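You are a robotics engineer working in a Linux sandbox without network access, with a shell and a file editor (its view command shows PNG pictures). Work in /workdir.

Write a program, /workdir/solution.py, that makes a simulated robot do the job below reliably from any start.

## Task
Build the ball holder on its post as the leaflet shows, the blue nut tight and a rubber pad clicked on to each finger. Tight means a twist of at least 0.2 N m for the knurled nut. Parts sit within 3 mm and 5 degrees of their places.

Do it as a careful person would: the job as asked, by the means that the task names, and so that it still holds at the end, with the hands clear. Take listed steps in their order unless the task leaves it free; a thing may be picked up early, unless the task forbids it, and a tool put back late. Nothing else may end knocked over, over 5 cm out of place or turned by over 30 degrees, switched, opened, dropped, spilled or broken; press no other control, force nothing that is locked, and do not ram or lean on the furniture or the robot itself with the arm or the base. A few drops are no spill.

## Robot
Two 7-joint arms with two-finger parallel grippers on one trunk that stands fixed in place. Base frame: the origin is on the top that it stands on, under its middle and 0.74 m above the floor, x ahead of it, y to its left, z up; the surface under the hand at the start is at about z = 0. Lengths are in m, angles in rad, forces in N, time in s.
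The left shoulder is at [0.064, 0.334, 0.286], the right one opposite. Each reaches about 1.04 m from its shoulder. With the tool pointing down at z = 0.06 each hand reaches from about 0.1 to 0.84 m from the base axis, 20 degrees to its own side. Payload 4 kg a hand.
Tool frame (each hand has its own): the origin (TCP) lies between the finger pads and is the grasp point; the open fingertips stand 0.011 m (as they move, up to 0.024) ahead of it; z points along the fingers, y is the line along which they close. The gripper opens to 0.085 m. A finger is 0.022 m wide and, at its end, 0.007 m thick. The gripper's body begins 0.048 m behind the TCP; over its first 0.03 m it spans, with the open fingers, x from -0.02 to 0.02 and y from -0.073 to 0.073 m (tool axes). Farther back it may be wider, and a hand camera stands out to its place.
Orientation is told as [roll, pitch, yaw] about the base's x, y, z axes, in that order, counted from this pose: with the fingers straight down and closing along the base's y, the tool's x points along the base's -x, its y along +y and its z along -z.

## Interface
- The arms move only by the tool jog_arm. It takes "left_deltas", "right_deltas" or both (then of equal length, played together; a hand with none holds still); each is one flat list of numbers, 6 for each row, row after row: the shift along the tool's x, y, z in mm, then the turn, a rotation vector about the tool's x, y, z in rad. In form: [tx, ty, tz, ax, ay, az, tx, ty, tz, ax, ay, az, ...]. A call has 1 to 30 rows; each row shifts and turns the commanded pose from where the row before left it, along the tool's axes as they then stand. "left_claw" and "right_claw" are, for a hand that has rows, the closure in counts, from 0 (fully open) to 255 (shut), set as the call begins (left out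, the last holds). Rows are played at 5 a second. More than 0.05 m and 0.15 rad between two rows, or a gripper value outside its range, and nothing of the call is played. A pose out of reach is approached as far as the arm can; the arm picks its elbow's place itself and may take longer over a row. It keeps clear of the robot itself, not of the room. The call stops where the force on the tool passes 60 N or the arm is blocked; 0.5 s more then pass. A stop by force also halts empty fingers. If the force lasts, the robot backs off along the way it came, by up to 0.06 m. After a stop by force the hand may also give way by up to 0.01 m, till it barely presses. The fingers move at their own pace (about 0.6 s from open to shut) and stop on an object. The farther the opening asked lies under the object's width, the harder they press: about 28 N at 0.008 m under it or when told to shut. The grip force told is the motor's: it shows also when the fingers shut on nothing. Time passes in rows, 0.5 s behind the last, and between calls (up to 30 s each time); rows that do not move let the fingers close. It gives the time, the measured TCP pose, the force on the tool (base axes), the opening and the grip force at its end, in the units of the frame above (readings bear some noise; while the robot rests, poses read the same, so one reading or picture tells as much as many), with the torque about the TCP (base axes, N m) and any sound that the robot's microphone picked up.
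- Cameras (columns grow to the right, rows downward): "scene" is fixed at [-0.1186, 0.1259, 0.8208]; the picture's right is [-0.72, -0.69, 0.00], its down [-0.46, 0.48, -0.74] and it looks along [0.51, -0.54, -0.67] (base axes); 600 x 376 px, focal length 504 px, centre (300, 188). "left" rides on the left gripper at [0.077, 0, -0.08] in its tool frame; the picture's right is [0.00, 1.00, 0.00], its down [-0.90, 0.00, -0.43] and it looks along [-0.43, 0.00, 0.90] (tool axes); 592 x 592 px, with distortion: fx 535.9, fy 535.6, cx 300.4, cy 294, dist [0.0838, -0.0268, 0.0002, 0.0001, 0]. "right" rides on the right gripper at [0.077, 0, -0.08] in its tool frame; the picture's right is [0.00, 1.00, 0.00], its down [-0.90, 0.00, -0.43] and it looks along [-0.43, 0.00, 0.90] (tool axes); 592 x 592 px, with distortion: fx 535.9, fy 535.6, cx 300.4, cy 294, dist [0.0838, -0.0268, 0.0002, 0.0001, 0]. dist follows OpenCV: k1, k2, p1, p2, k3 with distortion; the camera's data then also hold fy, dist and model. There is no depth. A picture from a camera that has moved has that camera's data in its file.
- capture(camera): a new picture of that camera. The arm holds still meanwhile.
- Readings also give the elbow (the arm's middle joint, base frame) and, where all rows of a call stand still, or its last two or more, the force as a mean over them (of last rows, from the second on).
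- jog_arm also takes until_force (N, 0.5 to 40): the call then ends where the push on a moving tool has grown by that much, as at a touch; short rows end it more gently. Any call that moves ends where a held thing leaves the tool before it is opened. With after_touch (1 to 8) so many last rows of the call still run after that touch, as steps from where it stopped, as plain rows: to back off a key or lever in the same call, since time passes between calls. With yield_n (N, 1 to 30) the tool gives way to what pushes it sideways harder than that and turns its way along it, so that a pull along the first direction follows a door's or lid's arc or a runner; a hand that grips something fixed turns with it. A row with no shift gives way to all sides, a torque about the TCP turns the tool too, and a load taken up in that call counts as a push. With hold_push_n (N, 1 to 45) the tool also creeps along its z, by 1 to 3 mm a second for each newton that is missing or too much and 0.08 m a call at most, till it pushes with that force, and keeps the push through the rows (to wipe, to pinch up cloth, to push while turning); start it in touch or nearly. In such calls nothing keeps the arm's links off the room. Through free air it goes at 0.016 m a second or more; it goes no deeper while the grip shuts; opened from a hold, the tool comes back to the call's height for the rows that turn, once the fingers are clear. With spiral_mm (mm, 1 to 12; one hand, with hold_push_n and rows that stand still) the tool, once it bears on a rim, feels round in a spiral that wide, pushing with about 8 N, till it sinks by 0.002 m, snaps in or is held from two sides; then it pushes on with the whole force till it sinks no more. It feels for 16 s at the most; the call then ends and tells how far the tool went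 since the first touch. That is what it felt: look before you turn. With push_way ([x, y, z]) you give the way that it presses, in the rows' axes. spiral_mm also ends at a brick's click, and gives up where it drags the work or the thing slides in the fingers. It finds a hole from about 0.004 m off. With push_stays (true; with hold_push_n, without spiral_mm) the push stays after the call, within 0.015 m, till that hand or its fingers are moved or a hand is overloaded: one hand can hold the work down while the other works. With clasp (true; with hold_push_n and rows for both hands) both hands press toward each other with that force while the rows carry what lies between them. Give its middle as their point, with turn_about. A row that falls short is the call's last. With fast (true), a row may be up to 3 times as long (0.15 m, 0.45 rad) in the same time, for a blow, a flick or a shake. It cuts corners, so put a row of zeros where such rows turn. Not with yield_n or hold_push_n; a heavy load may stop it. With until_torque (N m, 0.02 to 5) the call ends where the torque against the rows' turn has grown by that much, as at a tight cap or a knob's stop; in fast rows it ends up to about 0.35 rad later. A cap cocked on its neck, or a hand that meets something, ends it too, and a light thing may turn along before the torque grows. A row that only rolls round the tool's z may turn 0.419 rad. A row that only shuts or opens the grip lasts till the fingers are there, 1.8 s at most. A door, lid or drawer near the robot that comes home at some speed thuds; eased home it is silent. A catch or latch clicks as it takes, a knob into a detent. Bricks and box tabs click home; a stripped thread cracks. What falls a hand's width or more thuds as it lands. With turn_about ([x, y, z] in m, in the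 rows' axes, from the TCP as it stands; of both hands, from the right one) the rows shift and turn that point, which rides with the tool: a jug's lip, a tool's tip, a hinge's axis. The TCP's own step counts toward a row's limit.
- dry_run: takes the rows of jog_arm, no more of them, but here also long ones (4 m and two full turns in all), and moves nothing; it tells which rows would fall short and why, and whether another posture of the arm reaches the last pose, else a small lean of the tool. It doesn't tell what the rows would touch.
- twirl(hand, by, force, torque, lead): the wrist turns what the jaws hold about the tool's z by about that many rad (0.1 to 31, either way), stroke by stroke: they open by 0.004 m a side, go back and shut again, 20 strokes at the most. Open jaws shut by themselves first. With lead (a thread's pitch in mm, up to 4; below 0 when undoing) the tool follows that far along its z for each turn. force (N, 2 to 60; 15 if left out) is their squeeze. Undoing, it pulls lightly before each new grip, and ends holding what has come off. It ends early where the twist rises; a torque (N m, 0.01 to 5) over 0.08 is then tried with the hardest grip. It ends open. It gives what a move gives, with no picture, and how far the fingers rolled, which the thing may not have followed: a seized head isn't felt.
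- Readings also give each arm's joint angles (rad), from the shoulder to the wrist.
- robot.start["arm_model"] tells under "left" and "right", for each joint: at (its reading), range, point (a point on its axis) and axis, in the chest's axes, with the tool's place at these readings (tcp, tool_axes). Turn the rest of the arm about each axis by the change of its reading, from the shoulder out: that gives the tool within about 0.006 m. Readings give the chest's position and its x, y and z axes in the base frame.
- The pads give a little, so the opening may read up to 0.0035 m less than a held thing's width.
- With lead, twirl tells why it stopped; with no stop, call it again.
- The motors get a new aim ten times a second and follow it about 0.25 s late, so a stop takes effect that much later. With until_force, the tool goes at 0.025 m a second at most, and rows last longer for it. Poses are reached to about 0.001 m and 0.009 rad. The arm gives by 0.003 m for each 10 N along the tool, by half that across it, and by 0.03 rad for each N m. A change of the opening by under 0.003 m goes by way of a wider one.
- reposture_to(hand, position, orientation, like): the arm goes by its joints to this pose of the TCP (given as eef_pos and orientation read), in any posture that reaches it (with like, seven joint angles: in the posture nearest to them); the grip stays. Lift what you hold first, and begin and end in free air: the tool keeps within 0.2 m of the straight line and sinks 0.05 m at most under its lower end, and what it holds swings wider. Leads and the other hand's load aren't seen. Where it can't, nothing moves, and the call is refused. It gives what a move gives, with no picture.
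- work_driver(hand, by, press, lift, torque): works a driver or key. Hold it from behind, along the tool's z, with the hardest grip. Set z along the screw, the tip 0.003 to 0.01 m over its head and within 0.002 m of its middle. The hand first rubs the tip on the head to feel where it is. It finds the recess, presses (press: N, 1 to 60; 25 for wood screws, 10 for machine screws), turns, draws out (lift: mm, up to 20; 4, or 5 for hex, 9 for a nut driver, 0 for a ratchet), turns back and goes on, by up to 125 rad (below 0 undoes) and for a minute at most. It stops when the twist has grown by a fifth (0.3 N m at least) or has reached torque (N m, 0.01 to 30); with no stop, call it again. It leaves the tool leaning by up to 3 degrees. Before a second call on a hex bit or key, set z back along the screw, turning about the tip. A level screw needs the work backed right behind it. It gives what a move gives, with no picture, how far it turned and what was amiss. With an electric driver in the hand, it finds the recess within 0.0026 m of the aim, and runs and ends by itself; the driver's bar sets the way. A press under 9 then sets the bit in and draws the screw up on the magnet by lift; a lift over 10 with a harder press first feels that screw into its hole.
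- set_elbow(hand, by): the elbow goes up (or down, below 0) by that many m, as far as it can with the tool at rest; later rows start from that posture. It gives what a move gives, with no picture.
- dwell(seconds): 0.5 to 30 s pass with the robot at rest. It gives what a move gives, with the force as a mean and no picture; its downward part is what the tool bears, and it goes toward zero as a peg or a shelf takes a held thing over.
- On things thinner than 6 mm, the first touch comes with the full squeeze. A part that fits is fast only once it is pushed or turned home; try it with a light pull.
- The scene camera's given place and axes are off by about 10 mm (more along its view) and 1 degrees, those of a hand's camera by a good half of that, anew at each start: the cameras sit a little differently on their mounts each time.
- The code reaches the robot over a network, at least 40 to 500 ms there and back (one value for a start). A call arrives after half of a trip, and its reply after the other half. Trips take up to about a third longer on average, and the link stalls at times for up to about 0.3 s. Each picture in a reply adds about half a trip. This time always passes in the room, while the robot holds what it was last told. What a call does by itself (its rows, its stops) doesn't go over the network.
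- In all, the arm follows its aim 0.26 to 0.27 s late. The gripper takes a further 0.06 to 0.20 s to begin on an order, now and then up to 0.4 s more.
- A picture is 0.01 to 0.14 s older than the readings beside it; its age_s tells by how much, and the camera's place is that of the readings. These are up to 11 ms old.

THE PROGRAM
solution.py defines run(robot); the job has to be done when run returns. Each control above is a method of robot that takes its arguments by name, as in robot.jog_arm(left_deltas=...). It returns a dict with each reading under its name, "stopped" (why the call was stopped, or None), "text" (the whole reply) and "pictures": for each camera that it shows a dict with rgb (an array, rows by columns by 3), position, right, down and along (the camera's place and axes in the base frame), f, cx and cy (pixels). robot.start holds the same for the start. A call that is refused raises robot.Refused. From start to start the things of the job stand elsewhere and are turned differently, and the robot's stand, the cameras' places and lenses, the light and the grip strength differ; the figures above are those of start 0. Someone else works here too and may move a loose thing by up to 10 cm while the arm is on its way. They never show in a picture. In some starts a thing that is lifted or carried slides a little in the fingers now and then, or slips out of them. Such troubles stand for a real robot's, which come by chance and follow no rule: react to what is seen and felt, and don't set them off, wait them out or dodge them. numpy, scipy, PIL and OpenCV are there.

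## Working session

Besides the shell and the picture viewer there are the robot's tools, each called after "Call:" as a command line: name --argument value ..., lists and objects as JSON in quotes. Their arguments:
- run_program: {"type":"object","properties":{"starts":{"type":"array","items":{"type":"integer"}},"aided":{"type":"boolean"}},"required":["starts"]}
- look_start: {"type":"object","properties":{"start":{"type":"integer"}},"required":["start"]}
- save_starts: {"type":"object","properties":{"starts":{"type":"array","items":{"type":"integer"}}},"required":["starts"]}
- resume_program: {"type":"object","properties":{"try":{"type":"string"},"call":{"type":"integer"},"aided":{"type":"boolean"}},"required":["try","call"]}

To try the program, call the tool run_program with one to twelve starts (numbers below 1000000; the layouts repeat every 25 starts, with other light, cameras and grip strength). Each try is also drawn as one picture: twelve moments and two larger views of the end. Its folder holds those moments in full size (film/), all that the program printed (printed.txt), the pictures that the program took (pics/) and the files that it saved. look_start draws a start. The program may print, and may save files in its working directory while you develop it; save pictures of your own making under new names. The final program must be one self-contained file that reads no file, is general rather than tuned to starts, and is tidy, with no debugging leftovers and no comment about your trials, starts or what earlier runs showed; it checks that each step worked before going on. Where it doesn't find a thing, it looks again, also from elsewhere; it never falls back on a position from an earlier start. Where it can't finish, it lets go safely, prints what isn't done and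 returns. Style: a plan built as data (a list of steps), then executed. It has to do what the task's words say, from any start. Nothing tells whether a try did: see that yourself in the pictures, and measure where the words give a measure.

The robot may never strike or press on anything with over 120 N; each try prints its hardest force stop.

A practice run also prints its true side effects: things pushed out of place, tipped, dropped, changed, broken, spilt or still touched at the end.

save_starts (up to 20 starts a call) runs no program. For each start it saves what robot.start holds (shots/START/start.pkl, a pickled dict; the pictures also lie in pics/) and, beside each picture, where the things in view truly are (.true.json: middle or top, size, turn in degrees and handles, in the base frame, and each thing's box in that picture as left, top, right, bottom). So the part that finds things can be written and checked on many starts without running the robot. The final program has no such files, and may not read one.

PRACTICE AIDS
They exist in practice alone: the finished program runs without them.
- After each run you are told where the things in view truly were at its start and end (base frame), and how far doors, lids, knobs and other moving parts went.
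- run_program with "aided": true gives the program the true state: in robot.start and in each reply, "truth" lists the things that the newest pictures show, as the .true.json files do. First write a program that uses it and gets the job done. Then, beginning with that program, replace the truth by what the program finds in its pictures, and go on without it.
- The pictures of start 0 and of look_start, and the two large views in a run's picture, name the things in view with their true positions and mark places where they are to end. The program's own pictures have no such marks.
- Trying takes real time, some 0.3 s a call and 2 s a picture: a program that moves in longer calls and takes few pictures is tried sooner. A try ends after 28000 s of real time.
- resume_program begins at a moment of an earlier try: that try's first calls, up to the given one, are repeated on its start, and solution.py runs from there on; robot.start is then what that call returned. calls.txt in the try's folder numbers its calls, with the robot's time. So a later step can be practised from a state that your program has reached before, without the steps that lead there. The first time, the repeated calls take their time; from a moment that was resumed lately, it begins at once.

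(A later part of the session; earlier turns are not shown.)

Call:
run_program --starts '[105,121,100,101,103,39,130,131]' --aided true

```text
start 105: the program ran to its end; ended at 1612 s after 695 calls; force stops 0; side effects: none; picture: runs/033_start105/film.png
truly, at the start (base frame, m): holder hub middle [0.083, 0.098, 0.013], turned -97.0 degrees; holder finger middle [0.451, 0.044, 0.009], turned 64.0 degrees; holder finger middle [0.254, 0.041, 0.012], turned 168.0 degrees; holder finger middle [0.185, 0.133, 0.01], turned 113.0 degrees; holder finger middle [0.341, -0.345, 0.009], turned 139.0 degrees; holder finger middle [0.22, -0.031, 0.009], turned 165.0 degrees; holder finger middle [0.516, -0.337, 0.009], turned -157.0 degrees; clamp disc middle [0.113, -0.032, 0.004], turned -64.0 degrees; knurled nut middle [0.421, 0.073, 0.008], turned 73.0 degrees; rubber pad middle [0.252, 0.226, 0.009], turned 23.0 degrees; rubber pad middle [0.277, 0.13, 0.009], turned -156.0 degrees; rubber pad middle [0.466, -0.082, 0.009], turned 68.0 degrees; rubber pad middle [0.379, -0.076, 0.009], turned -78.0 degrees; rubber pad middle [0.212, -0.111, 0.009], turned 29.0 degrees; finger stand middle [0.39, 0.235, 0.011], turned -90.0 degrees; finger stand middle [0.39, -0.195, 0.011], turned -90.0 degrees
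truly, at the end (base frame, m): holder hub middle [0.315, 0.02, 0.047], turned -153.0 degrees; holder finger middle [0.268, -0.004, 0.078], turned -152.0 degrees; holder finger middle [0.317, 0.072, 0.078], turned 88.0 degrees; holder finger middle [0.312, -0.032, 0.079], turned -93.0 degrees; holder finger middle [0.361, 0.044, 0.078], turned 28.0 degrees; holder finger middle [0.359, -0.008, 0.078], turned -31.0 degrees; holder finger middle [0.271, 0.048, 0.078], turned 148.0 degrees; clamp disc middle [0.315, 0.02, 0.072], turned -117.0 degrees; knurled nut middle [0.315, 0.02, 0.083], turned 23.0 degrees; rubber pad middle [0.248, 0.063, 0.114], turned 31.0 degrees; rubber pad middle [0.243, -0.017, 0.114], turned -57.0 degrees; rubber pad middle [0.318, 0.1, 0.114], turned -167.0 degrees; rubber pad middle [0.383, -0.022, 0.114], turned 95.0 degrees; rubber pad middle [0.386, 0.057, 0.114], turned -58.0 degrees; rubber pad middle [0.311, -0.06, 0.115], turned 23.0 degrees; air coupling middle [0.37, 0.52, 0.024], turned -90.0 degrees
The ball holder is built.
t 1612.1 cpu 234 calls 695

start 121: the program ran to its end; ended at 1666 s after 728 calls; force stops 0; side effects: none; picture: runs/033_start121/film.png
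truly, at the start (base frame, m): holder hub middle [0.397, 0.194, 0.013], turned -146.0 degrees; holder finger middle [0.412, 0.102, 0.009], turned 175.0 degrees; holder finger middle [0.149, 0.142, 0.01], turned 163.0 degrees; holder finger middle [0.3, 0.063, 0.01], turned -79.0 degrees; holder finger middle [0.114, -0.076, 0.009], turned -111.0 degrees; holder finger middle [0.373, -0.193, 0.01], turned 109.0 degrees; holder finger middle [0.206, -0.107, 0.009], turned 51.0 degrees; clamp disc middle [0.023, 0.145, 0.004], turned 111.0 degrees; knurled nut middle [0.214, -0.291, 0.008], turned -100.0 degrees; rubber pad middle [0.091, 0.011, 0.009], turned -156.0 degrees; rubber pad middle [0.148, 0.225, 0.009], turned -138.0 degrees; rubber pad middle [0.372, 0.006, 0.009], turned 35.0 degrees; rubber pad middle [0.14, -0.23, 0.009], turned -61.0 degrees; rubber pad middle [0.385, -0.238, 0.009], turned -43.0 degrees; rubber pad middle [0.375, -0.057, 0.009], turned 166.0 degrees; leaflet middle [0.554, -0.007, 0.133], turned -91.0 degrees
truly, at the end (base frame, m): holder hub middle [0.215, 0.02, 0.047], turned 151.0 degrees; holder finger middle [0.26, -0.005, 0.078], turned -30.0 degrees; holder finger middle [0.214, 0.072, 0.079], turned 91.0 degrees; holder finger middle [0.216, -0.032, 0.078], turned -89.0 degrees; holder finger middle [0.26, 0.046, 0.078], turned 30.0 degrees; holder finger middle [0.169, 0.045, 0.078], turned 151.0 degrees; holder finger middle [0.17, -0.007, 0.078], turned -149.0 degrees; clamp disc middle [0.215, 0.02, 0.072], turned 87.0 degrees; knurled nut middle [0.215, 0.02, 0.083], turned -50.0 degrees; rubber pad middle [0.216, -0.06, 0.114], turned -126.0 degrees; rubber pad middle [0.214, 0.1, 0.115], turned -176.0 degrees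; rubber pad middle [0.285, -0.019, 0.114], turned 36.0 degrees; rubber pad middle [0.111, -0.305, 0.009], turned -44.0 degrees; rubber pad middle [0.146, -0.021, 0.114], turned 45.0 degrees; rubber pad middle [0.284, 0.061, 0.114], turned 160.0 degrees; air coupling middle [0.27, 0.52, 0.024], turned -90.0 degrees
Stopped, as no rubber pad can be brought to its place. Not done: click a pad on to each finger; take the hands away.
t 1666.1 cpu 395 calls 728

start 100: the program ran to its end; ended at 1487 s after 714 calls; force stops 0; side effects: none; picture: runs/033_start100/film.png
truly, at the start (base frame, m): holder hub middle [0.174, -0.354, 0.013], turned 81.0 degrees; holder finger middle [0.511, -0.324, 0.01], turned 99.0 degrees; holder finger middle [0.356, -0.177, 0.03], turned 29.0 degrees; holder finger middle [0.491, -0.493, 0.01], turned -99.0 degrees; holder finger middle [0.061, -0.636, 0.009], turned 33.0 degrees; holder finger middle [0.259, -0.62, 0.009], turned 75.0 degrees; holder finger middle [0.556, -0.764, 0.009], turned 156.0 degrees; clamp disc middle [0.124, -0.787, 0.004], turned 130.0 degrees; knurled nut middle [0.282, -0.821, 0.008], turned 20.0 degrees; rubber pad middle [0.248, -0.228, 0.009], turned 142.0 degrees; rubber pad middle [0.374, -0.553, 0.009], turned -4.0 degrees; rubber pad middle [0.19, -0.521, 0.009], turned 69.0 degrees; rubber pad middle [0.163, -0.689, 0.009], turned 16.0 degrees; rubber pad middle [0.5, -0.666, 0.009], turned -157.0 degrees; rubber pad middle [0.352, -0.834, 0.009], turned 12.0 degrees; parts bin middle [0.642, 0.015, 0.063], turned -92.0 degrees
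truly, at the end (base frame, m): holder hub middle [0.315, -0.48, 0.047], turned -31.0 degrees; holder finger middle [0.27, -0.506, 0.079], turned -150.0 degrees; holder finger middle [0.36, -0.506, 0.078], turned -30.0 degrees; holder finger middle [0.316, -0.428, 0.078], turned 89.0 degrees; holder finger middle [0.315, -0.532, 0.078], turned -90.0 degrees; holder finger middle [0.36, -0.455, 0.078], turned 29.0 degrees; holder finger middle [0.27, -0.453, 0.078], turned 150.0 degrees; clamp disc middle [0.315, -0.48, 0.072], turned -177.0 degrees; knurled nut middle [0.315, -0.48, 0.083], turned -29.0 degrees; rubber pad middle [0.245, -0.439, 0.114], turned 88.0 degrees; rubber pad middle [0.384, -0.52, 0.114], turned 54.0 degrees; rubber pad middle [0.316, -0.4, 0.114], turned 122.0 degrees; rubber pad middle [0.315, -0.56, 0.114], turned 78.0 degrees; rubber pad middle [0.385, -0.441, 0.114], turned -129.0 degrees; rubber pad middle [0.246, -0.519, 0.115], turned 29.0 degrees; leaflet middle [0.649, 0.34, 0.133], turned -90.0 degrees
The ball holder is built.
t 1486.9 cpu 201 calls 714

start 101: the program ran to its end; ended at 1416 s after 586 calls; force stops 0; side effects: none; picture: runs/033_start101/film.png
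truly, at the start (base frame, m): holder hub middle [0.288, 0.136, 0.013], turned -113.0 degrees; holder finger middle [0.106, 0.115, 0.009], turned 87.0 degrees; holder finger middle [0.349, 0.38, 0.01], turned 129.0 degrees; holder finger middle [0.131, -0.011, 0.01], turned -128.0 degrees; holder finger middle [0.488, 0.079, 0.009], turned -147.0 degrees; holder finger middle [0.236, 0.026, 0.011], turned 171.0 degrees; holder finger middle [0.489, -0.198, 0.009], turned -85.0 degrees; clamp disc middle [0.164, -0.194, 0.004], turned -160.0 degrees; knurled nut middle [0.254, -0.117, 0.008], turned -87.0 degrees; rubber pad middle [0.113, 0.268, 0.009], turned -131.0 degrees; rubber pad middle [0.218, 0.198, 0.009], turned 87.0 degrees; rubber pad middle [0.261, 0.22, 0.009], turned 64.0 degrees; rubber pad middle [0.31, -0.284, 0.009], turned -10.0 degrees; rubber pad middle [0.364, -0.314, 0.009], turned -170.0 degrees; rubber pad middle [0.444, -0.03, 0.009], turned 128.0 degrees; finger stand middle [0.39, 0.235, 0.011], turned -90.0 degrees
truly, at the end (base frame, m): holder hub middle [0.315, 0.02, 0.047], turned -150.0 degrees; holder finger middle [0.269, -0.006, 0.078], turned -151.0 degrees; holder finger middle [0.269, 0.046, 0.078], turned 150.0 degrees; holder finger middle [0.315, 0.072, 0.078], turned 90.0 degrees; holder finger middle [0.36, 0.046, 0.078], turned 31.0 degrees; holder finger middle [0.36, -0.006, 0.078], turned -30.0 degrees; holder finger middle [0.315, -0.032, 0.079], turned -90.0 degrees; clamp disc middle [0.315, 0.02, 0.072], turned -102.0 degrees; knurled nut middle [0.315, 0.02, 0.083], turned -153.0 degrees; rubber pad middle [0.245, 0.06, 0.114], turned -128.0 degrees; rubber pad middle [0.315, 0.1, 0.114], turned 56.0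 degrees; rubber pad middle [0.384, 0.061, 0.114], turned 30.0 degrees; rubber pad middle [0.315, -0.06, 0.115], turned 15.0 degrees; rubber pad middle [0.245, -0.019, 0.114], turned -118.0 degrees; rubber pad middle [0.384, -0.02, 0.114], turned 130.0 degrees; air coupling middle [0.37, 0.52, 0.024], turned -90.0 degrees
The ball holder is built.
t 1415.3 cpu 220 calls 585

start 103: the program ran to its end; ended at 2039 s after 778 calls; force stops 0; side effects: none; picture: runs/033_start103/film.png
truly, at the start (base frame, m): holder hub middle [0.123, -0.054, 0.013], turned 10.0 degrees; holder finger middle [0.297, 0.382, 0.009], turned -106.0 degrees; holder finger middle [0.384, 0.019, 0.011], turned -11.0 degrees; holder finger middle [0.478, 0.017, 0.01], turned 163.0 degrees; holder finger middle [0.174, -0.194, 0.01], turned 2.0 degrees; holder finger middle [0.229, 0.043, 0.009], turned -59.0 degrees; holder finger middle [0.331, -0.225, 0.01], turned 155.0 degrees; clamp disc middle [0.152, -0.341, 0.004], turned -44.0 degrees; knurled nut middle [0.182, 0.145, 0.008], turned 119.0 degrees; rubber pad middle [0.323, 0.13, 0.009], turned -88.0 degrees; rubber pad middle [0.232, 0.221, 0.009], turned 88.0 degrees; rubber pad middle [0.573, 0.219, 0.009], turned 10.0 degrees; rubber pad middle [0.222, -0.364, 0.009], turned -147.0 degrees; rubber pad middle [0.256, -0.076, 0.009], turned -150.0 degrees; rubber pad middle [0.516, -0.247, 0.009], turned 147.0 degrees; leaflet middle [0.654, -0.05, 0.133], turned -92.0 degrees
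truly, at the end (base frame, m): holder hub middle [0.315, 0.02, 0.047], turned 30.0 degrees; holder finger middle [0.27, 0.046, 0.078], turned 150.0 degrees; holder finger middle [0.27, -0.007, 0.078], turned -149.0 degrees; holder finger middle [0.315, -0.032, 0.078], turned -90.0 degrees; holder finger middle [0.361, 0.045, 0.078], turned 29.0 degrees; holder finger middle [0.36, -0.007, 0.079], turned -30.0 degrees; holder finger middle [0.315, 0.072, 0.078], turned 90.0 degrees; clamp disc middle [0.315, 0.019, 0.072], turned -27.0 degrees; knurled nut middle [0.315, 0.02, 0.083], turned 73.0 degrees; rubber pad middle [0.385, 0.059, 0.114], turned -89.0 degrees; rubber pad middle [0.315, 0.1, 0.115], turned 126.0 degrees; rubber pad middle [0.397, 0.039, 0.01], turned -58.0 degrees; rubber pad middle [0.246, -0.021, 0.114], turned -116.0 degrees; rubber pad middle [0.315, -0.06, 0.114], turned -163.0 degrees; rubber pad middle [0.384, -0.02, 0.115], turned -157.0 degrees; air coupling middle [0.37, 0.52, 0.024], turned -90.0 degrees
Stopped, as no rubber pad can be brought to its place. Not done: click a pad on to each finger; take the hands away.
t 2039.4 cpu 2538 calls 775

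start 39: the program ran to its end; ended at 1501 s after 677 calls; force stops 0; side effects: none; picture: runs/033_start39/film.png
truly, at the start (base frame, m): holder hub middle [0.398, -0.369, 0.013], turned -124.0 degrees; holder finger middle [0.461, -0.259, 0.009], turned 100.0 degrees; holder finger middle [0.302, -0.135, 0.01], turned 36.0 degrees; holder finger middle [0.153, -0.456, 0.01], turned 9.0 degrees; holder finger middle [0.218, -0.353, 0.009], turned -142.0 degrees; holder finger middle [0.455, -0.676, 0.009], turned 110.0 degrees; holder finger middle [0.398, -0.559, 0.009], turned 60.0 degrees; clamp disc middle [0.462, -0.828, 0.004], turned 105.0 degrees; knurled nut middle [0.305, -0.679, 0.008], turned 136.0 degrees; rubber pad middle [0.472, -0.429, 0.009], turned -147.0 degrees; rubber pad middle [0.214, -0.249, 0.009], turned 41.0 degrees; rubber pad middle [0.254, -0.566, 0.009], turned -78.0 degrees; rubber pad middle [0.096, -0.568, 0.009], turned -161.0 degrees; rubber pad middle [0.332, -0.571, 0.009], turned -63.0 degrees; rubber pad middle [0.267, -0.87, 0.009], turned -80.0 degrees; air coupling middle [0.37, 0.02, 0.024], turned -90.0 degrees
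truly, at the end (base frame, m): holder hub middle [0.315, -0.48, 0.047], turned -152.0 degrees; holder finger middle [0.314, -0.532, 0.078], turned -91.0 degrees; holder finger middle [0.271, -0.452, 0.079], turned 148.0 degrees; holder finger middle [0.361, -0.455, 0.078], turned 28.0 degrees; holder finger middle [0.36, -0.507, 0.078], turned -31.0 degrees; holder finger middle [0.269, -0.505, 0.078], turned -151.0 degrees; holder finger middle [0.316, -0.428, 0.078], turned 89.0 degrees; clamp disc middle [0.315, -0.48, 0.072], turned 120.0 degrees; knurled nut middle [0.315, -0.48, 0.083], turned 70.0 degrees; rubber pad middle [0.385, -0.442, 0.114], turned -147.0 degrees; rubber pad middle [0.247, -0.438, 0.115], turned -30.0 degrees; rubber pad middle [0.383, -0.521, 0.114], turned -23.0 degrees; rubber pad middle [0.245, -0.519, 0.114], turned -131.0 degrees; rubber pad middle [0.314, -0.56, 0.114], turned -52.0 degrees; rubber pad middle [0.317, -0.4, 0.114], turned -17.0 degrees; relief valve middle [0.37, 0.12, 0.027], turned -90.0 degrees
The ball holder is built.
t 1500.7 cpu 194 calls 676

start 130: the program ran to its end; ended at 1436 s after 681 calls; force stops 0; side effects: none; picture: runs/033_start130/film.png
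truly, at the start (base frame, m): holder hub middle [0.083, 0.098, 0.013], turned -97.0 degrees; holder finger middle [0.451, 0.044, 0.009], turned 64.0 degrees; holder finger middle [0.254, 0.041, 0.012], turned 168.0 degrees; holder finger middle [0.185, 0.133, 0.01], turned 113.0 degrees; holder finger middle [0.341, -0.345, 0.009], turned 139.0 degrees; holder finger middle [0.22, -0.031, 0.009], turned 165.0 degrees; holder finger middle [0.516, -0.337, 0.009], turned -157.0 degrees; clamp disc middle [0.113, -0.032, 0.004], turned -64.0 degrees; knurled nut middle [0.421, 0.073, 0.008], turned 73.0 degrees; rubber pad middle [0.252, 0.226, 0.009], turned 23.0 degrees; rubber pad middle [0.199, 0.308, 0.009], turned -68.0 degrees; rubber pad middle [0.277, 0.13, 0.009], turned -156.0 degrees; rubber pad middle [0.466, -0.082, 0.009], turned 68.0 degrees; rubber pad middle [0.379, -0.076, 0.009], turned -78.0 degrees; rubber pad middle [0.212, -0.111, 0.009], turned 29.0 degrees; finger stand middle [0.39, -0.195, 0.011], turned -90.0 degrees
truly, at the end (base frame, m): holder hub middle [0.315, 0.02, 0.047], turned -150.0 degrees; holder finger middle [0.361, 0.046, 0.078], turned 30.0 degrees; holder finger middle [0.315, -0.032, 0.078], turned -90.0 degrees; holder finger middle [0.27, -0.006, 0.078], turned -151.0 degrees; holder finger middle [0.27, 0.046, 0.078], turned 149.0 degrees; holder finger middle [0.36, -0.006, 0.079], turned -30.0 degrees; holder finger middle [0.316, 0.072, 0.078], turned 89.0 degrees; clamp disc middle [0.315, 0.019, 0.072], turned -49.0 degrees; knurled nut middle [0.315, 0.02, 0.083], turned -36.0 degrees; rubber pad middle [0.246, 0.06, 0.114], turned 20.0 degrees; rubber pad middle [0.245, -0.019, 0.114], turned -98.0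 degrees; rubber pad middle [0.317, 0.1, 0.115], turned 177.0 degrees; rubber pad middle [0.384, -0.02, 0.115], turned 90.0 degrees; rubber pad middle [0.385, 0.059, 0.114], turned -26.0 degrees; rubber pad middle [0.315, -0.06, 0.114], turned -8.0 degrees; sight tube middle [0.288, 0.529, 0.038], turned 180.0 degrees
The ball holder is built.
t 1436.0 cpu 216 calls 681

start 131: the program ran to its end; ended at 1635 s after 721 calls; force stops 0; side effects: none; picture: runs/033_start131/film.png
truly, at the start (base frame, m): holder hub middle [0.287, 0.218, 0.013], turned 146.0 degrees; holder finger middle [0.178, 0.143, 0.009], turned -56.0 degrees; holder finger middle [0.458, -0.099, 0.01], turned 155.0 degrees; holder finger middle [0.169, -0.064, 0.01], turned -162.0 degrees; holder finger middle [0.266, -0.423, 0.01], turned -113.0 degrees; holder finger middle [0.307, -0.2, 0.009], turned -25.0 degrees; holder finger middle [0.183, -0.142, 0.011], turned -92.0 degrees; clamp disc middle [0.157, -0.023, 0.004], turned -111.0 degrees; knurled nut middle [0.362, -0.041, 0.008], turned 9.0 degrees; rubber pad middle [0.192, -0.23, 0.009], turned -85.0 degrees; rubber pad middle [0.37, -0.122, 0.009], turned 32.0 degrees; rubber pad middle [0.263, -0.036, 0.009], turned -22.0 degrees; rubber pad middle [0.382, -0.221, 0.009], turned -96.0 degrees; rubber pad middle [0.143, -0.247, 0.009], turned -58.0 degrees; rubber pad middle [0.249, -0.224, 0.009], turned 37.0 degrees; leaflet middle [0.612, -0.238, 0.133], turned -90.0 degrees
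truly, at the end (base frame, m): holder hub middle [0.265, -0.13, 0.047], turned 150.0 degrees; holder finger middle [0.31, -0.157, 0.078], turned -31.0 degrees; holder finger middle [0.22, -0.104, 0.078], turned 150.0 degrees; holder finger middle [0.22, -0.156, 0.078], turned -150.0 degrees; holder finger middle [0.265, -0.182, 0.079], turned -90.0 degrees; holder finger middle [0.265, -0.078, 0.078], turned 90.0 degrees; holder finger middle [0.31, -0.105, 0.078], turned 30.0 degrees; clamp disc middle [0.265, -0.13, 0.072], turned -117.0 degrees; knurled nut middle [0.265, -0.13, 0.083], turned -107.0 degrees; rubber pad middle [0.265, -0.21, 0.115], turned -98.0 degrees; rubber pad middle [0.334, -0.091, 0.114], turned -5.0 degrees; rubber pad middle [0.265, -0.05, 0.114], turned 20.0 degrees; rubber pad middle [0.334, -0.171, 0.114], turned -93.0 degrees; rubber pad middle [0.196, -0.09, 0.114], turned -63.0 degrees; rubber pad middle [0.195, -0.17, 0.114], turned 67.0 degrees; parts bin middle [0.592, 0.365, 0.063], turned -92.0 degrees
The ball holder is built.
t 1634.7 cpu 260 calls 720
```

```bash
cd /workdir; grep -n "centre\|twist\|retest\|SETBACK\|CRASH" runs/033_start*/log.txt | cut -c1-230 | sed 's/runs.033_//' | head -70
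```

```text
start100/log.txt:96:[211 368] SETBACK put the six fingers in the hub OutOfReach('no way to reach it')
start100/log.txt:185:[426 812] recentred [ 0.29 -0.14  4.6   0.    0.08  0.05]
start100/log.txt:190:[436 835] recentred [ 0.59  0.09  4.1  -0.12  0.04 -0.24]
start100/log.txt:195:[445 859] recentred [ 0.64  0.1   2.9  -0.08 -0.08 -0.13]
start100/log.txt:197:[448 862] SETBACK put the disc on the fingers' heels Setback('the clamp disc does not go in')
start100/log.txt:208:[476 913] centre -1.19
start100/log.txt:225:[522 1112] twist None [ 0.01 -0.01  0.  ]
start100/log.txt:226:[524 1154] twirl the twist at the wrist rose to the torque asked for [ 314.9 -480.   102.9] [ 0.25  0.49  1.06  2.31 -0.69  0.71 -1.82] 32.00
start100/log.txt:227:[526 1158] twist None [-0.07  0.    0.16]
start100/log.txt:228:[527 1160] retest False
start101/log.txt:96:[198 427] recentred [ 1.02 -1.44  8.9  -0.03  0.09  0.13]
start101/log.txt:100:[209 448] recentred [ 0.5  -0.86  8.17 -0.37 -0.06  0.51]
start101/log.txt:104:[219 475] recentred [ 1.07 -0.57  3.42 -0.22  0.38  0.24]
start101/log.txt:167:[365 851] centre -0.48
start101/log.txt:184:[410 1064] twist None [ 0.   -0.01  0.  ]
start101/log.txt:185:[412 1105] twirl the twist at the wrist rose to the torque asked for [315.   20.1 103.1] [ 0.51  0.56 -0.52  1.94  0.4   0.74  0.9 ] 32.00
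start101/log.txt:186:[414 1107] twist stopped in row 3 (left hand): the torque grew by the amount asked; the commanded pose is now the measured one [ 0.09  0.03 -0.04]
start101/log.txt:187:[415 1108] retest True
start103/log.txt:137:[314 638] SETBACK put the six fingers in the hub Setback('no free way for the arm')
start103/log.txt:186:[440 916] centre -0.49
start103/log.txt:203:[489 1127] twist None [-0.02 -0.1   0.02]
start103/log.txt:204:[491 1182] twirl the twist at the wrist rose to the torque asked for [314.8  20.1 103.5] [ 1.32  0.59  0.57  1.87 -0.43  0.8  -1.9 ] 32.00
start103/log.txt:205:[493 1185] twist stopped in row 3 (right hand): the torque grew by the amount asked; the commanded pose is now the measured one [ 0.   -0.16  0.03]
start103/log.txt:206:[494 1186] retest True
start103/log.txt:242:[559 1289] SETBACK click a pad on to each finger Dropped('the part left the fingers')
start103/log.txt:284:[658 1476] SETBACK click a pad on to each finger Dropped('the part left the fingers')
start103/log.txt:306:[714 1602] SETBACK click a pad on to each finger OutOfReach('no rubber pad can be brought to its place')
start103/log.txt:310:[721 1644] SETBACK click a pad on to each finger Setback('the rubber pad lies another way up than it seemed')
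start103/log.txt:311:[723 1648] SETBACK click a pad on to each finger OutOfReach('no rubber pad can be brought to its place')
start103/log.txt:314:[728 1684] SETBACK click a pad on to each finger OutOfReach('no rubber pad can be brought to its place')
start103/log.txt:317:[731 1716] SETBACK click a pad on to each finger OutOfReach('no rubber pad can be brought to its place')
start103/log.txt:320:[734 1748] SETBACK click a pad on to each finger OutOfReach('no rubber pad can be brought to its place')
start103/log.txt:323:[737 1780] SETBACK click a pad on to each finger OutOfReach('no rubber pad can be brought to its place')
start103/log.txt:326:[740 1812] SETBACK click a pad on to each finger OutOfReach('no rubber pad can be brought to its place')
start103/log.txt:329:[743 1844] SETBACK click a pad on to each finger OutOfReach('no rubber pad can be brought to its place')
start103/log.txt:333:[758 1894] SETBACK click a pad on to each finger OutOfReach('no rubber pad can be brought to its place')
start103/log.txt:338:[764 1934] SETBACK click a pad on to each finger Setback('the rubber pad lies another way up than it seemed')
start103/log.txt:339:[766 1938] SETBACK click a pad on to each finger OutOfReach('no rubber pad can be brought to its place')
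start103/log.txt:342:[771 1974] SETBACK click a pad on to each finger OutOfReach('no rubber pad can be brought to its place')
start103/log.txt:345:[774 2006] SETBACK click a pad on to each finger OutOfReach('no rubber pad can be brought to its place')
start105/log.txt:180:[426 939] centre -2.75
start105/log.txt:197:[472 1205] twirl the twist at the wrist rose to the torque asked for [314.9  20.3 103.5] [ 1.25  0.58  0.46  1.86 -0.35  0.78 -1.82] 32.00
start105/log.txt:198:[474 1208] twist stopped in row 3 (right hand): the torque grew by the amount asked; the commanded pose is now the measured one [-0.02  0.02 -0.02]
start105/log.txt:199:[475 1210] retest True
start105/log.txt:279:[618 1465] SETBACK click a pad on to each finger Setback('the pad does not click on')
start105/log.txt:293:[650 1525] SETBACK click a pad on to each finger Setback('the pad does not click on')
start121/log.txt:81:[173 330] SETBACK put the six fingers in the hub OutOfReach('no way to reach it')
start121/log.txt:165:[384 787] SETBACK put the six fingers in the hub Blocked("the hand met something: stopped in row 3 (right hand): the force on the tool changed by as much as was asked; the commanded pose now lies on t
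start121/log.txt:206:[481 972] centre -0.45
start121/log.txt:224:[529 1234] twirl the twist at the wrist rose to the torque asked for [215.1  19.1 103.6] [ 0.36  0.72 -1.13  2.1   0.87  0.9   2.54] 32.00
start121/log.txt:225:[531 1236] twist stopped in row 3 (left hand): the torque grew by the amount asked; the commanded pose is now the measured one [-0.04  0.   -0.07]
start121/log.txt:226:[532 1237] retest True
start121/log.txt:295:[659 1455] SETBACK click a pad on to each finger Setback('the jaws did not close on the rubber pad')
start121/log.txt:298:[664 1475] SETBACK click a pad on to each finger OutOfReach('no way to reach it')
start121/log.txt:299:[666 1479] SETBACK click a pad on to each finger OutOfReach('no rubber pad can be brought to its place')
start121/log.txt:301:[671 1494] SETBACK click a pad on to each finger OutOfReach('no rubber pad can be brought to its place')
start121/log.txt:303:[674 1506] SETBACK click a pad on to each finger OutOfReach('no rubber pad can be brought to its place')
start121/log.txt:305:[677 1518] SETBACK click a pad on to each finger OutOfReach('no rubber pad can be brought to its place')
start121/log.txt:309:[698 1559] SETBACK click a pad on to each finger OutOfReach('no rubber pad can be brought to its place')
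start121/log.txt:311:[701 1571] SETBACK click a pad on to each finger OutOfReach('no rubber pad can be brought to its place')
start121/log.txt:313:[704 1580] SETBACK click a pad on to each finger OutOfReach('no rubber pad can be brought to its place')
start121/log.txt:315:[707 1591] SETBACK click a pad on to each finger OutOfReach('no rubber pad can be brought to its place')
start121/log.txt:317:[710 1603] SETBACK click a pad on to each finger OutOfReach('no rubber pad can be brought to its place')
start121/log.txt:319:[714 1616] SETBACK click a pad on to each finger OutOfReach('no rubber pad can be brought to its place')
start121/log.txt:321:[717 1626] SETBACK click a pad on to each finger OutOfReach('no rubber pad can be brought to its place')
start121/log.txt:323:[721 1637] SETBACK click a pad on to each finger OutOfReach('no rubber pad can be brought to its place')
start121/log.txt:325:[724 1645] SETBACK click a pad on to each finger OutOfReach('no rubber pad can be brought to its place')
start121/log.txt:327:[727 1655] SETBACK click a pad on to each finger OutOfReach('no rubber pad can be brought to its place')
start130/log.txt:84:[197 356] SETBACK put the six fingers in the hub Dropped('the part left the fingers')
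start130/log.txt:193:[456 891] centre -0.19
```

```bash
cd /workdir && tail -30 runs/033_start121/log.txt | cut -c1-220; echo ------; tail -40 runs/033_start103/log.txt | cut -c1-220
```

```text
[666 1479] SETBACK click a pad on to each finger OutOfReach('no rubber pad can be brought to its place')
[671 1494] new rubber pad [ 110.86 -304.91    5.  ] 1.00 1.00 0
[671 1494] SETBACK click a pad on to each finger OutOfReach('no rubber pad can be brought to its place')
[674 1506] new rubber pad [ 110.68 -305.04    5.  ] 1.00 1.00 0
[674 1506] SETBACK click a pad on to each finger OutOfReach('no rubber pad can be brought to its place')
[677 1518] new rubber pad [ 110.77 -304.53    5.  ] 1.00 1.00 0
[677 1518] SETBACK click a pad on to each finger OutOfReach('no rubber pad can be brought to its place')
[683 1535] seat rubber pad 0.10 1.00 [-0.77  1.26  4.42]
[689 1543] lie rubber pad 0.00 0.22 0.22 1.57 0.21 0.21
[698 1559] new rubber pad [ 111.07 -305.23    5.  ] 1.00 1.00 0
[698 1559] SETBACK click a pad on to each finger OutOfReach('no rubber pad can be brought to its place')
[701 1571] new rubber pad [ 110.56 -304.9     5.  ] 1.00 1.00 0
[701 1571] SETBACK click a pad on to each finger OutOfReach('no rubber pad can be brought to its place')
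[704 1580] new rubber pad [ 110.46 -305.02    5.  ] 1.00 1.00 0
[704 1580] SETBACK click a pad on to each finger OutOfReach('no rubber pad can be brought to its place')
[707 1591] new rubber pad [ 110.91 -304.97    5.  ] 1.00 1.00 0
[707 1591] SETBACK click a pad on to each finger OutOfReach('no rubber pad can be brought to its place')
[710 1603] new rubber pad [ 110.78 -304.74    5.  ] 1.00 1.00 0
[710 1603] SETBACK click a pad on to each finger OutOfReach('no rubber pad can be brought to its place')
[714 1616] new rubber pad [ 110.62 -304.28    5.  ] 1.00 1.00 0
[714 1616] SETBACK click a pad on to each finger OutOfReach('no rubber pad can be brought to its place')
[717 1626] new rubber pad [ 110.71 -304.98    5.  ] 0.90 1.00 0
[717 1626] SETBACK click a pad on to each finger OutOfReach('no rubber pad can be brought to its place')
[721 1637] new rubber pad [ 110.82 -304.98    5.  ] 0.98 1.00 0
[721 1637] SETBACK click a pad on to each finger OutOfReach('no rubber pad can be brought to its place')
[724 1645] new rubber pad [ 111.37 -304.52    5.  ] 1.00 1.00 0
[724 1645] SETBACK click a pad on to each finger OutOfReach('no rubber pad can be brought to its place')
[727 1655] new rubber pad [ 110.45 -305.08    5.  ] 1.00 1.00 0
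[727 1655] SETBACK click a pad on to each finger OutOfReach('no rubber pad can be brought to its place')
[728 1666] == snapshot let go
------
[717 1636] new rubber pad [400.27  40.99   5.  ] 0.69 0.80 0
[721 1644] lie rubber pad 0.00 0.43 0.43 1.57 0.86 0.86
[721 1644] take rubber pad left [400.05  41.18  10.4 ] 202.87 [ 4.05  2.79 10.4   1.91  0.54 -1.91] 1.84 122 E[-0.1  0.3  0.4  0.   0. ]
[721 1644] SETBACK click a pad on to each finger Setback('the rubber pad lies another way up than it seemed')
[723 1648] SETBACK click a pad on to each finger OutOfReach('no rubber pad can be brought to its place')
[728 1684] lie rubber pad 0.00 0.66 0.66 1.57 0.85 0.85
[728 1684] new rubber pad [400.97  41.28  10.4 ] 0.85 1.00 0
[728 1684] SETBACK click a pad on to each finger OutOfReach('no rubber pad can be brought to its place')
[731 1716] lie rubber pad 0.00 0.69 0.69 1.57 0.96 0.96
[731 1716] new rubber pad [400.31  40.89  10.4 ] 0.96 1.00 0
[731 1716] SETBACK click a pad on to each finger OutOfReach('no rubber pad can be brought to its place')
[734 1748] lie rubber pad 0.00 0.76 0.76 1.57 0.77 0.92
[734 1748] new rubber pad [400.29  41.15  10.4 ] 0.77 1.00 0
[734 1748] SETBACK click a pad on to each finger OutOfReach('no rubber pad can be brought to its place')
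[737 1780] lie rubber pad 0.00 0.73 0.73 1.57 0.81 0.97
[737 1780] new rubber pad [400.13  41.02  10.4 ] 0.81 1.00 0
[737 1780] SETBACK click a pad on to each finger OutOfReach('no rubber pad can be brought to its place')
[740 1812] lie rubber pad 0.00 0.76 0.76 1.57 0.82 0.99
[740 1812] new rubber pad [400.46  40.98  10.4 ] 0.82 1.00 0
[740 1812] SETBACK click a pad on to each finger OutOfReach('no rubber pad can be brought to its place')
[743 1844] lie rubber pad 0.00 0.76 0.76 1.57 0.83 1.10
[743 1844] new rubber pad [400.09  40.78  10.4 ] 0.83 1.00 0
[743 1844] SETBACK click a pad on to each finger OutOfReach('no rubber pad can be brought to its place')
[749 1881] seat rubber pad 0.08 1.00 [-0.77  1.46  4.44]
[758 1894] lie rubber pad 0.00 0.75 0.75 1.57 1.00 1.00
[758 1894] new rubber pad [400.    41.33  10.4 ] 1.00 1.00 0
[758 1894] SETBACK click a pad on to each finger OutOfReach('no rubber pad can be brought to its place')
[761 1926] lie rubber pad 0.00 0.70 0.70 1.57 0.74 0.74
[761 1926] new rubber pad [397.78  39.74   5.  ] 0.70 1.00 0
[764 1934] lie rubber pad 0.00 0.37 0.37 1.57 0.82 0.82
[764 1934] take rubber pad left [400.21  41.07  10.4 ] 202.60 [ 6.71  3.93 10.4   1.91  0.53 -1.91] 2.14 121 E[0.  0.2 0.4 0.  0. ]
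[764 1934] SETBACK click a pad on to each finger Setback('the rubber pad lies another way up than it seemed')
[766 1938] SETBACK click a pad on to each finger OutOfReach('no rubber pad can be brought to its place')
[771 1974] lie rubber pad 0.00 0.64 0.64 1.57 0.89 0.89
[771 1974] new rubber pad [399.88  40.73  10.4 ] 0.89 1.00 0
[771 1974] SETBACK click a pad on to each finger OutOfReach('no rubber pad can be brought to its place')
[774 2006] lie rubber pad 0.00 0.73 0.73 1.57 0.94 0.94
[774 2006] new rubber pad [400.37  41.05  10.4 ] 0.94 1.00 0
[774 2006] SETBACK click a pad on to each finger OutOfReach('no rubber pad can be brought to its place')
[775 2039] == snapshot let go
```

```bash
cd /workdir && cat src/g_handling.py
```

```text
# ---------------------------------------------------------------- taking and placing

HOVER, RETREAT = 80.0, 40.0
LEANS = range(-45, 46, 15)
HEEL_WIDTH = 10.4
FINGER_AND_HALF_HUB = 0.55
# How far a part may shift and turn between the jaws, along the tool's axes.
SLIDE = (2, 0.3, 2, 0.003, 0.1, 0.01)

# Tool poses in a part's frame and their costs, the part's width there, and the play beside each open jaw.
Grips = namedtuple("Grips", "tools costs width play")
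# Poses that a part may be put in, their costs, from how high it is lowered, and the ease allowed on the way.
Places = namedtuple("Places", "poses costs rise ease", defaults=(0,))

# For each round part: its width, the height where the jaws meet it, and the height of their tips.
ROUND = {HUB.name: (58, 18, 9), DISC.name: (45, 7, 1.8), NUT.name: (27, 12, 3), PAD.name: (21, 11, 2)}


def round_grips(thing, leans=(0,)):
    """Grips across a round part from above."""
    width, height, lowest = ROUND[thing.kind.name]
    lean, yaw = grid(np.array(leans) * DEG, angles(24))
    depth = (height - lowest - 5 * np.abs(np.sin(lean))) / np.cos(lean)
    tools = shift(0, 0, height) @ rz(yaw) @ ry(lean) @ DOWN @ shift(6 * np.sign(lean), 0, depth - tip_reach(width))
    return Grips(tools, 3 * np.abs(lean), width, 6)


def tipping_grips(thing):
    """Slanting grips on a round part that has fallen over, by which it can be given a quarter turn."""
    width = ROUND[thing.kind.name][0]
    end = shift(0, 0, points_of(thing.kind)[:, 2].max()) @ rx(PI) if is_on_head(thing.pose) else np.eye(4)
    lean, yaw = grid(np.array([90, 65, 53, -37, -25, -90]) * DEG, angles(8))
    tips = shift(np.sign(lean) * (11 * np.cos(lean) + 2 - width / 2), 0, 11 * np.abs(np.sin(lean)) + 2)
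    tools = end @ rz(yaw) @ tips @ ry(lean) @ DOWN @ shift(0, 0, -tip_reach(width))
    return Grips(tools, np.abs(np.abs(lean) - PI / 4), width, 6)


def cross_grips(thing, axis=BELLY, width=BELLY_WIDTH, offsets=(0,)):
    """Grips across a length that lies about level; offsets move the jaws along it."""
    up = (thing.pose @ axis)[2, :2]
    lean, roll, flip, offset = grid(np.array(LEANS) * DEG, np.array([-15, 0, 15]) * DEG, [0, PI], offsets)
    tools = (axis @ rz(np.arctan2(up[1], up[0]) + roll) @ ry(-PI / 2 - lean)
             @ shift((offset - 4 * np.sign(lean)).clip(-8, 8), 0, 5.5 - tip_reach(width)) @ rz(PI - flip))
    jaws = np.vstack([jaw_balls(width + 2), jaw_balls(width + 10)])
    short = (0.8 - clearance(carry_balls(thing.pose @ tools, jaws), [BENCH_TOP])).clip(0, 2.5)
    tools = inv(thing.pose) @ raised(thing.pose @ tools, short)
    costs = 1.5 * np.abs(lean) + 1.5 * np.abs(roll) + 0.4 * flip + 0.3 * short + np.abs(offset) / 8
    closing = clearance(carry_balls(tools, jaws), thing.kind.solids)
    approach = backed(tools, np.arange(0, 21, 4)[:, None])
    coming = clearance(carry_balls(approach, jaw_balls(width + 10)), thing.kind.solids).min(0)
    return Grips(tools, np.where((closing > 0) & (coming > 1), costs, np.inf), width, 5)


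def loose_grips(thing):
    """The ways of gripping a part that only has to be moved, the surest first."""
    if thing.kind is not FINGER:
        return [tipping_grips if lies_badly(thing) else partial(round_grips, leans=LEANS)]
    return [partial(cross_grips, axis=axis, width=width, offsets=(0, -8, 8))
            for axis, width in ((BELLY, BELLY_WIDTH), (TENON, 9.6), (PEG @ shift(0, 0, 4.5), 7.8))]


def contact_of(tool, opening):
    return tool @ shift(0, 0, tip_reach(opening) - 6)


def gripper_balls(grips):
    return np.vstack([BODY_BALLS, jaw_balls(grips.width), jaw_balls(grips.width + 2 * grips.play)])


def placing_ways(hand, thing, hold, grips, places, start=None):
    tools = places.poses @ inv(hold)
    return hand.ways([raised(tools, places.rise), tools, backed(tools, RETREAT)], places.costs, gripper_balls(grips),
                     [thing], start, places.ease)


def taking_ways(hand, thing, grips, places):
    """The ways to take a thing so that it can be put in one of the places, cheapest first."""
    tools, onward, ways = thing.pose @ grips.tools, {}, []
    costs = grips.costs - 3 * is_before(hand, tools)
    for way in hand.ways([backed(tools, HOVER), tools], costs, gripper_balls(grips), [thing], ease=places.ease):
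        if len(ways) >= 4 and way.cost > ways[0].cost:
            break
        if way.number not in onward:
            hold = inv(grips.tools[way.number])
            onward[way.number] = next(placing_ways(hand, thing, hold, grips, places, way.posture), None)
            if onward[way.number]:
                ways.append(way._replace(cost=way.cost + onward[way.number].cost))
    return sorted(ways, key=lambda way: way.cost)


def is_before(hand, tools):
    """Which of these tool poses lie straight ahead of the hand."""
    steps = inv(hand.tool) @ backed(tools, HOVER)
    return (norm(at(steps)) < 14) & (np.trace(steps, axis1=1, axis2=2) > 2 + 2 * np.cos(0.17))


def take(cell, thing, grips_for, places):
    """Take a thing so that it can be put in one of the places; returns the hand."""
    looked = None
    for _ in range(5):
        grips = grips_for(thing)
        way = cheapest(taking_ways(hand, thing, grips, places) for hand in cell.workers)
        hand, tools, before = way.hand, thing.pose @ grips.tools, thing.pose
        if hand is looked and is_before(hand, tools)[way.number]:
            try:
                grasp(hand, thing, tools[way.number], grips)
            except Blocked:
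                hand.dead_ends.append(way.posture)
                raise
            return hand
        hand.travel(way.posture)
        hand.jog(STILL, FULL_OPENING)
        looked = hand
        if not (thing.is_fitted or thing.is_astray):
            thing.seen_from = np.inf
            notice(cell, hand.look(), 130)
            log("take", thing.kind.name, hand.side, thing.middle, thing.seen_from, step_of(inv(before) @ thing.pose), way.cost, way.number, err(thing))
            if thing.seen_from == np.inf:
                cell.things = cell.others(thing)
                raise Setback(f"the {thing.kind.name} is not where it was")
            if abs(tilt_of(thing.pose) - tilt_of(before)) > 0.7:
                raise Setback(f"the {thing.kind.name} lies another way up than it seemed")
    raise Setback(f"the {thing.kind.name} is seen differently each time")


def grasp(hand, thing, goal, grips):
    """Close the jaws on a thing, lift it, and check that it came along."""
    opening = grips.width + 2 * grips.play
    hand.glide(backed(goal, 50), opening)
    hand.settle(goal, until_force=GUARD)
    hand.jog(STILL, 0)
    log("grasp", thing.kind.name, hand.opening, hand.read("wrist_force"))
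    if not -3.5 < hand.opening - grips.width < 2.5:
        hand.jog(STILL, opening)
        raise Setback(f"the jaws did not close on the {thing.kind.name}")
    off_centre = (inv(hand.tool) @ contact_of(goal, grips.width))[1, 3]
    hand.load, hand.hold = thing, shift(0, -off_centre, 0) @ inv(hand.tool) @ thing.pose
    hand.grips, hand.held_width, hand.taken_from = grips, hand.opening, thing.pose
    lift(hand, 8)
    hand.glide(backed(hand.tool, 35))
    measure_hold(hand, hand.look())


def lift(hand, height):
    """Lift the load straight up, and a finger at least out of its socket.

    A tenon that sticks takes the hub along, which is felt by its weight and pushed back.
    """
    sockets = [socket for hub in hand.cell.fitted(HUB) for socket in hub.pose @ SOCKETS if hand.load.kind is FINGER]
    sunk = max([TENON_LENGTH - apart(hand.load.pose, socket) for socket in sockets] + [0])
    goal = raised(hand.tool, max(height, sunk + 3))
    if sunk > 4:
        hand.glide(raised(hand.tool, sunk + 1), stride=5, until_force=20)
        if hand.weigh() > FINGER_AND_HALF_HUB:
            hand.press(sunk + 12, 1, 8)
            hand.cell.things.remove(release(hand))
            raise Setback("the finger sticks in the hub")
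    hand.glide(goal, stride=5, until_force=20)


def measure_hold(hand, view):
    """Correct how the load lies in the jaws, if a view shows that it has slid, swung or rolled there."""
    thing, contact = hand.load, contact_of(hand.tool, hand.held_width)
    others = [t for t in hand.cell.others(thing) if t.kind is thing.kind]
    skyline = np.where(view.skyline(others) > -99, 999, view.skyline(hand.cell.fitted(HUB)))
    best = match(view, skyline, thing.kind, thing.pose, np.array(SLIDE) / 8, contact, 0.5)._replace(pose=thing.pose)
    if best.seen < 0.25 or hand.grips.width == HEEL_WIDTH:
        log("hold unseen", best.seen)
        return
    supports = [best.support]  # dev
    for swings, sinks in (([0, -6, 6], [0, 5]), ([0, -15, 15, -30, 30, -45, 45], [0, 8, 16])):
        swing, sink = grid(swings, sinks)
        sag = -sink[:, None] * contact[2, :3] * [1, 0, 1]
        guesses = contact @ shift(*sag.T) @ ry(swing * DEG) @ inv(contact) @ thing.pose
        slid = best_match(view, skyline, thing.kind, guesses, SLIDE, frame=contact)
        supports.append(slid.support)  # dev
        if slid.seen > 0.25 and slid.support > max(best.support + (0.03 if thing.kind is FINGER else 0.12), 0.45):
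            best = slid
        if best.support > 0.5:
            break
    if hand.grips.width == BELLY_WIDTH:
        guesses = best.pose @ SPINDLE @ rz(np.array([0, -12, 12]) * DEG) @ inv(SPINDLE)
        rolled = best_match(view, skyline, FINGER, guesses, (2, 0.3, 2, 0.1, 0.1, 0.1), 2, contact)
        supports.append(rolled.support)  # dev
        if rolled.support > min(max(best.support + 0.02, 0.85), best.support + 0.3):
            best = rolled
    log("hold", thing.kind.name, supports, best.seen, step_of(inv(contact) @ best.pose @ inv(thing.pose) @ contact) * [1, 1, 1, 57, 57, 57], err(Thing(thing.kind, best.pose)))
    if best.support < 0.3:
        raise Unrecognised(f"the {thing.kind.name} does not lie in the jaws as it was taken")
    thing.pose, hand.hold = best.pose, inv(hand.tool) @ best.pose


def bring_over(hand, places):
    """Carry the load above the best of the places; returns its number."""
    way = cheapest([chain.from_iterable(placing_ways(hand, hand.load, hand.hold, hand.grips, places._replace(ease=ease))
                                        for ease in EASES)])
    hand.travel(way.posture)
    log("carry", way.number, way.cost, hand.posture)
    return way.number


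def look_at_load(hand):
    hand.jog(STILL)
    view = hand.look()
    measure_hold(hand, view)
    return view


def tool_for(hand, place, above=0.0):
    """The tool's pose that puts the load that high above a place."""
    return raised(place, above) @ inv(hand.hold)


def height_over(hand, place):
    return hand.load.pose[2, 3] - place[2, 3]


def release(hand):
    """Let go of the load and draw back."""
    thing, hand.load = hand.load, None
    hand.jog(STILL, hand.held_width + 2 * hand.grips.play + 1)
    hand.glide(backed(hand.tool, RETREAT), stride=6, until_force=GUARD)
    return thing


def is_on_edge(finger_pose):
    """Whether a finger's plane stands upright, where it cannot be gripped firmly enough to be plugged in."""
    in_plane, across = np.abs((finger_pose @ BELLY)[2, :2])
    return across < in_plane


def is_on_head(pose):
    return pose[2, 2] < -0.7


def lies_badly(thing):
    return is_on_edge(thing.pose) if thing.kind is FINGER else tilt_of(thing.pose) > 0.5


def on_its_side(kind):
    return kind.rests[2] @ rz(angles(8))


def ways_to_lie(kind, pose):
    """The poses in which to lay down a part that was taken in that pose; one that lay badly is tipped over."""
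    if kind is not FINGER:
        return on_its_side(kind) if is_on_head(pose) else np.eye(4)[None]
    if is_on_edge(pose):
        on_edge = ry(93 * DEG) @ rz(PI * ((pose @ BELLY)[2, 0] > 0)) @ inv(BELLY)
        return np.array([grounded(kind, rx(roll * DEG) @ on_edge) for roll in (-28, 28)])
    return (shift(10, 0, BELLY_RADIUS) @ ry(84.5 * DEG) @ rz(np.copysign(94 * DEG, pose[2, 1])) @ inv(BELLY))[None]


def free_places(cell, thing, lying):
    """Open spots on the bench, away from the post, where a thing can be laid down in one of these poses."""
    post = at(cell.post.pose)
    x, y = grid(post[0] + np.arange(-180, 181, 30), post[1] + np.arange(-360, 361, 30))
    column = np.array([[0, 0, 0, 50 if thing.kind is FINGER else 25], [0, 0, 170, 80]], float)
    solids = cell.solids([thing]) + [solid for hand in cell.hands for solid in hand.column]
    room = clearance(carry_balls(shift(x, y, 0), column), solids)
    cost = np.hypot(x - thing.middle[0], y - thing.middle[1]) / 100 - room / 15
    cost[(room < 5) | (np.hypot(x - post[0], y - post[1]) < 160) | (x < 140)] = np.inf
    spots, costs = [], []
    while np.isfinite(cost.min()) and len(spots) < 16:
        spots.append(shift(x[cost.argmin()], y[cost.argmin()], 0))
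        costs.append(cost.min())
        cost[np.hypot(x - spots[-1][0, 3], y - spots[-1][1, 3]) < 50] = np.inf
    lying = (rz(angles(8))[:, None] @ lying).reshape(-1, 4, 4)
    return Places((np.reshape(spots, (-1, 1, 4, 4)) @ lying).reshape(-1, 4, 4), np.repeat(costs, len(lying)), 40)


def with_drop(places):
    """The places, and the same a little higher for jaws that reach down past their load."""
    heights = np.array([0, 3, 8])
    poses = raised(places.poses, heights[:, None]).reshape(-1, 4, 4)
    return places._replace(poses=poses, costs=(places.costs + heights[:, None] / 2).ravel())


def lay_down(hand, places):
    """Put the load down on the bench; if it lands on something, a second spot is tried."""
    thing = hand.load
    for is_last_try in (False, True):
        place = places.poses[bring_over(hand, places)]
        with suppress(Unrecognised):
            look_at_load(hand)
        if not hand.jog(hand.rows_to(tool_for(hand, place, 5), 25) + STILL, until_force=GUARD) or is_last_try:
            break
        hand.glide(raised(hand.tool, 30))
        places = places._replace(costs=np.where(apart(places.poses, place) < 90, 50, places.costs))
    hand.press(height_over(hand, place) + 20, 1, 2)
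    log("relay", thing.kind.name, thing.middle, height_over(hand, place))
    release(hand)
    thing.pose, thing.is_fitted, thing.seen_from = grounded(thing.kind, place), False, np.inf
    thing.times_moved += 1
    hand.glide(backed(hand.tool, HOVER - RETREAT), FULL_OPENING, until_force=GUARD)
    notice(hand.cell, hand.look(), 130)


def can_take(cell, thing, grips_for, places):
    return any(taking_ways(hand, thing, grips_for(thing), places) for hand in cell.workers)


def moving_grips(cell, thing, spots):
    """The surest way of gripping by which a thing can be moved to one of these open spots, if there is one."""
    places = with_drop(spots)
    return next((grips_for for grips_for in loose_grips(thing) if can_take(cell, thing, grips_for, places)), None)


def relay(cell, thing, spots):
    """Move a thing to one of these open spots; returns whether there was a way."""
    grips_for = moving_grips(cell, thing, spots)
    if grips_for:
        lay_down(take(cell, thing, grips_for, with_drop(spots)), with_drop(spots))
    return bool(grips_for)


def handy_places(cell, thing, grips_for, places, lying=None):
    """The open spots from which a thing could be taken to one of the places."""
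    lying = ways_to_lie(thing.kind, thing.pose) if lying is None else lying
    spots, grips = free_places(cell, thing, lying), grips_for(Thing(thing.kind, lying[0]))
    costs = np.full(len(spots.poses), np.inf)
    for hand in cell.workers:
        onward = [next(placing_ways(hand, thing, inv(tool), grips, places), None) for tool in grips.tools]
        onward = grips.costs + [way.cost if way else np.inf for way in onward]
        best = np.argsort(onward)[:8]
        tools = (spots.poses[:, None] @ grips.tools[best]).reshape(-1, 4, 4)
        ways = hand.ways([backed(tools, HOVER), tools], (spots.costs[:, None] + onward[best]).ravel(),
                         gripper_balls(grips), [thing], hand.rest)
        for way in islice(ways, 600):
            costs[way.number // 8] = min(costs[way.number // 8], way.cost)
    return spots._replace(costs=costs, ease=places.ease)


def lay_better(cell, thing, ease):
    """Move a thing to an open spot. A fallen round part that cannot be righted as it lies is first turned about."""
    spots = free_places(cell, thing, ways_to_lie(thing.kind, thing.pose))._replace(ease=ease)
    if relay(cell, thing, spots):
        return True
    return (thing.kind is not FINGER and lies_badly(thing)
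            and relay(cell, thing, handy_places(cell, thing, tipping_grips, with_drop(spots), on_its_side(thing.kind))))


def can_fetch(cell, kind, grips_for, places):
    """Whether a loose part of a kind can be brought to one of the places, at once or by way of an open spot."""
    things = cell.loose(kind)
    return (any(can_take(cell, thing, grips_for, places) for thing in things)
            or any(moving_grips(cell, thing, handy_places(cell, thing, grips_for, places)) for thing in things))


def fetch(cell, kind, grips_for, places):
    """Take one of the loose parts of a kind; one that cannot be taken where it lies is first moved.

    If none can be had, their places are forgotten, so that they are looked for anew.
    """
    things = sorted(cell.loose(kind), key=lambda thing: apart(thing.pose, cell.post.pose))
    for eased in (places._replace(ease=ease) for ease in EASES):
        for thing in things:
            if can_take(cell, thing, grips_for, eased):
                return take(cell, thing, grips_for, eased)
        for thing in things:
            if relay(cell, thing, handy_places(cell, thing, grips_for, eased)):
                return take(cell, thing, grips_for, eased)
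    cell.things = cell.others(*things)
    raise OutOfReach(f"no {kind.name} can be brought to its place")
```

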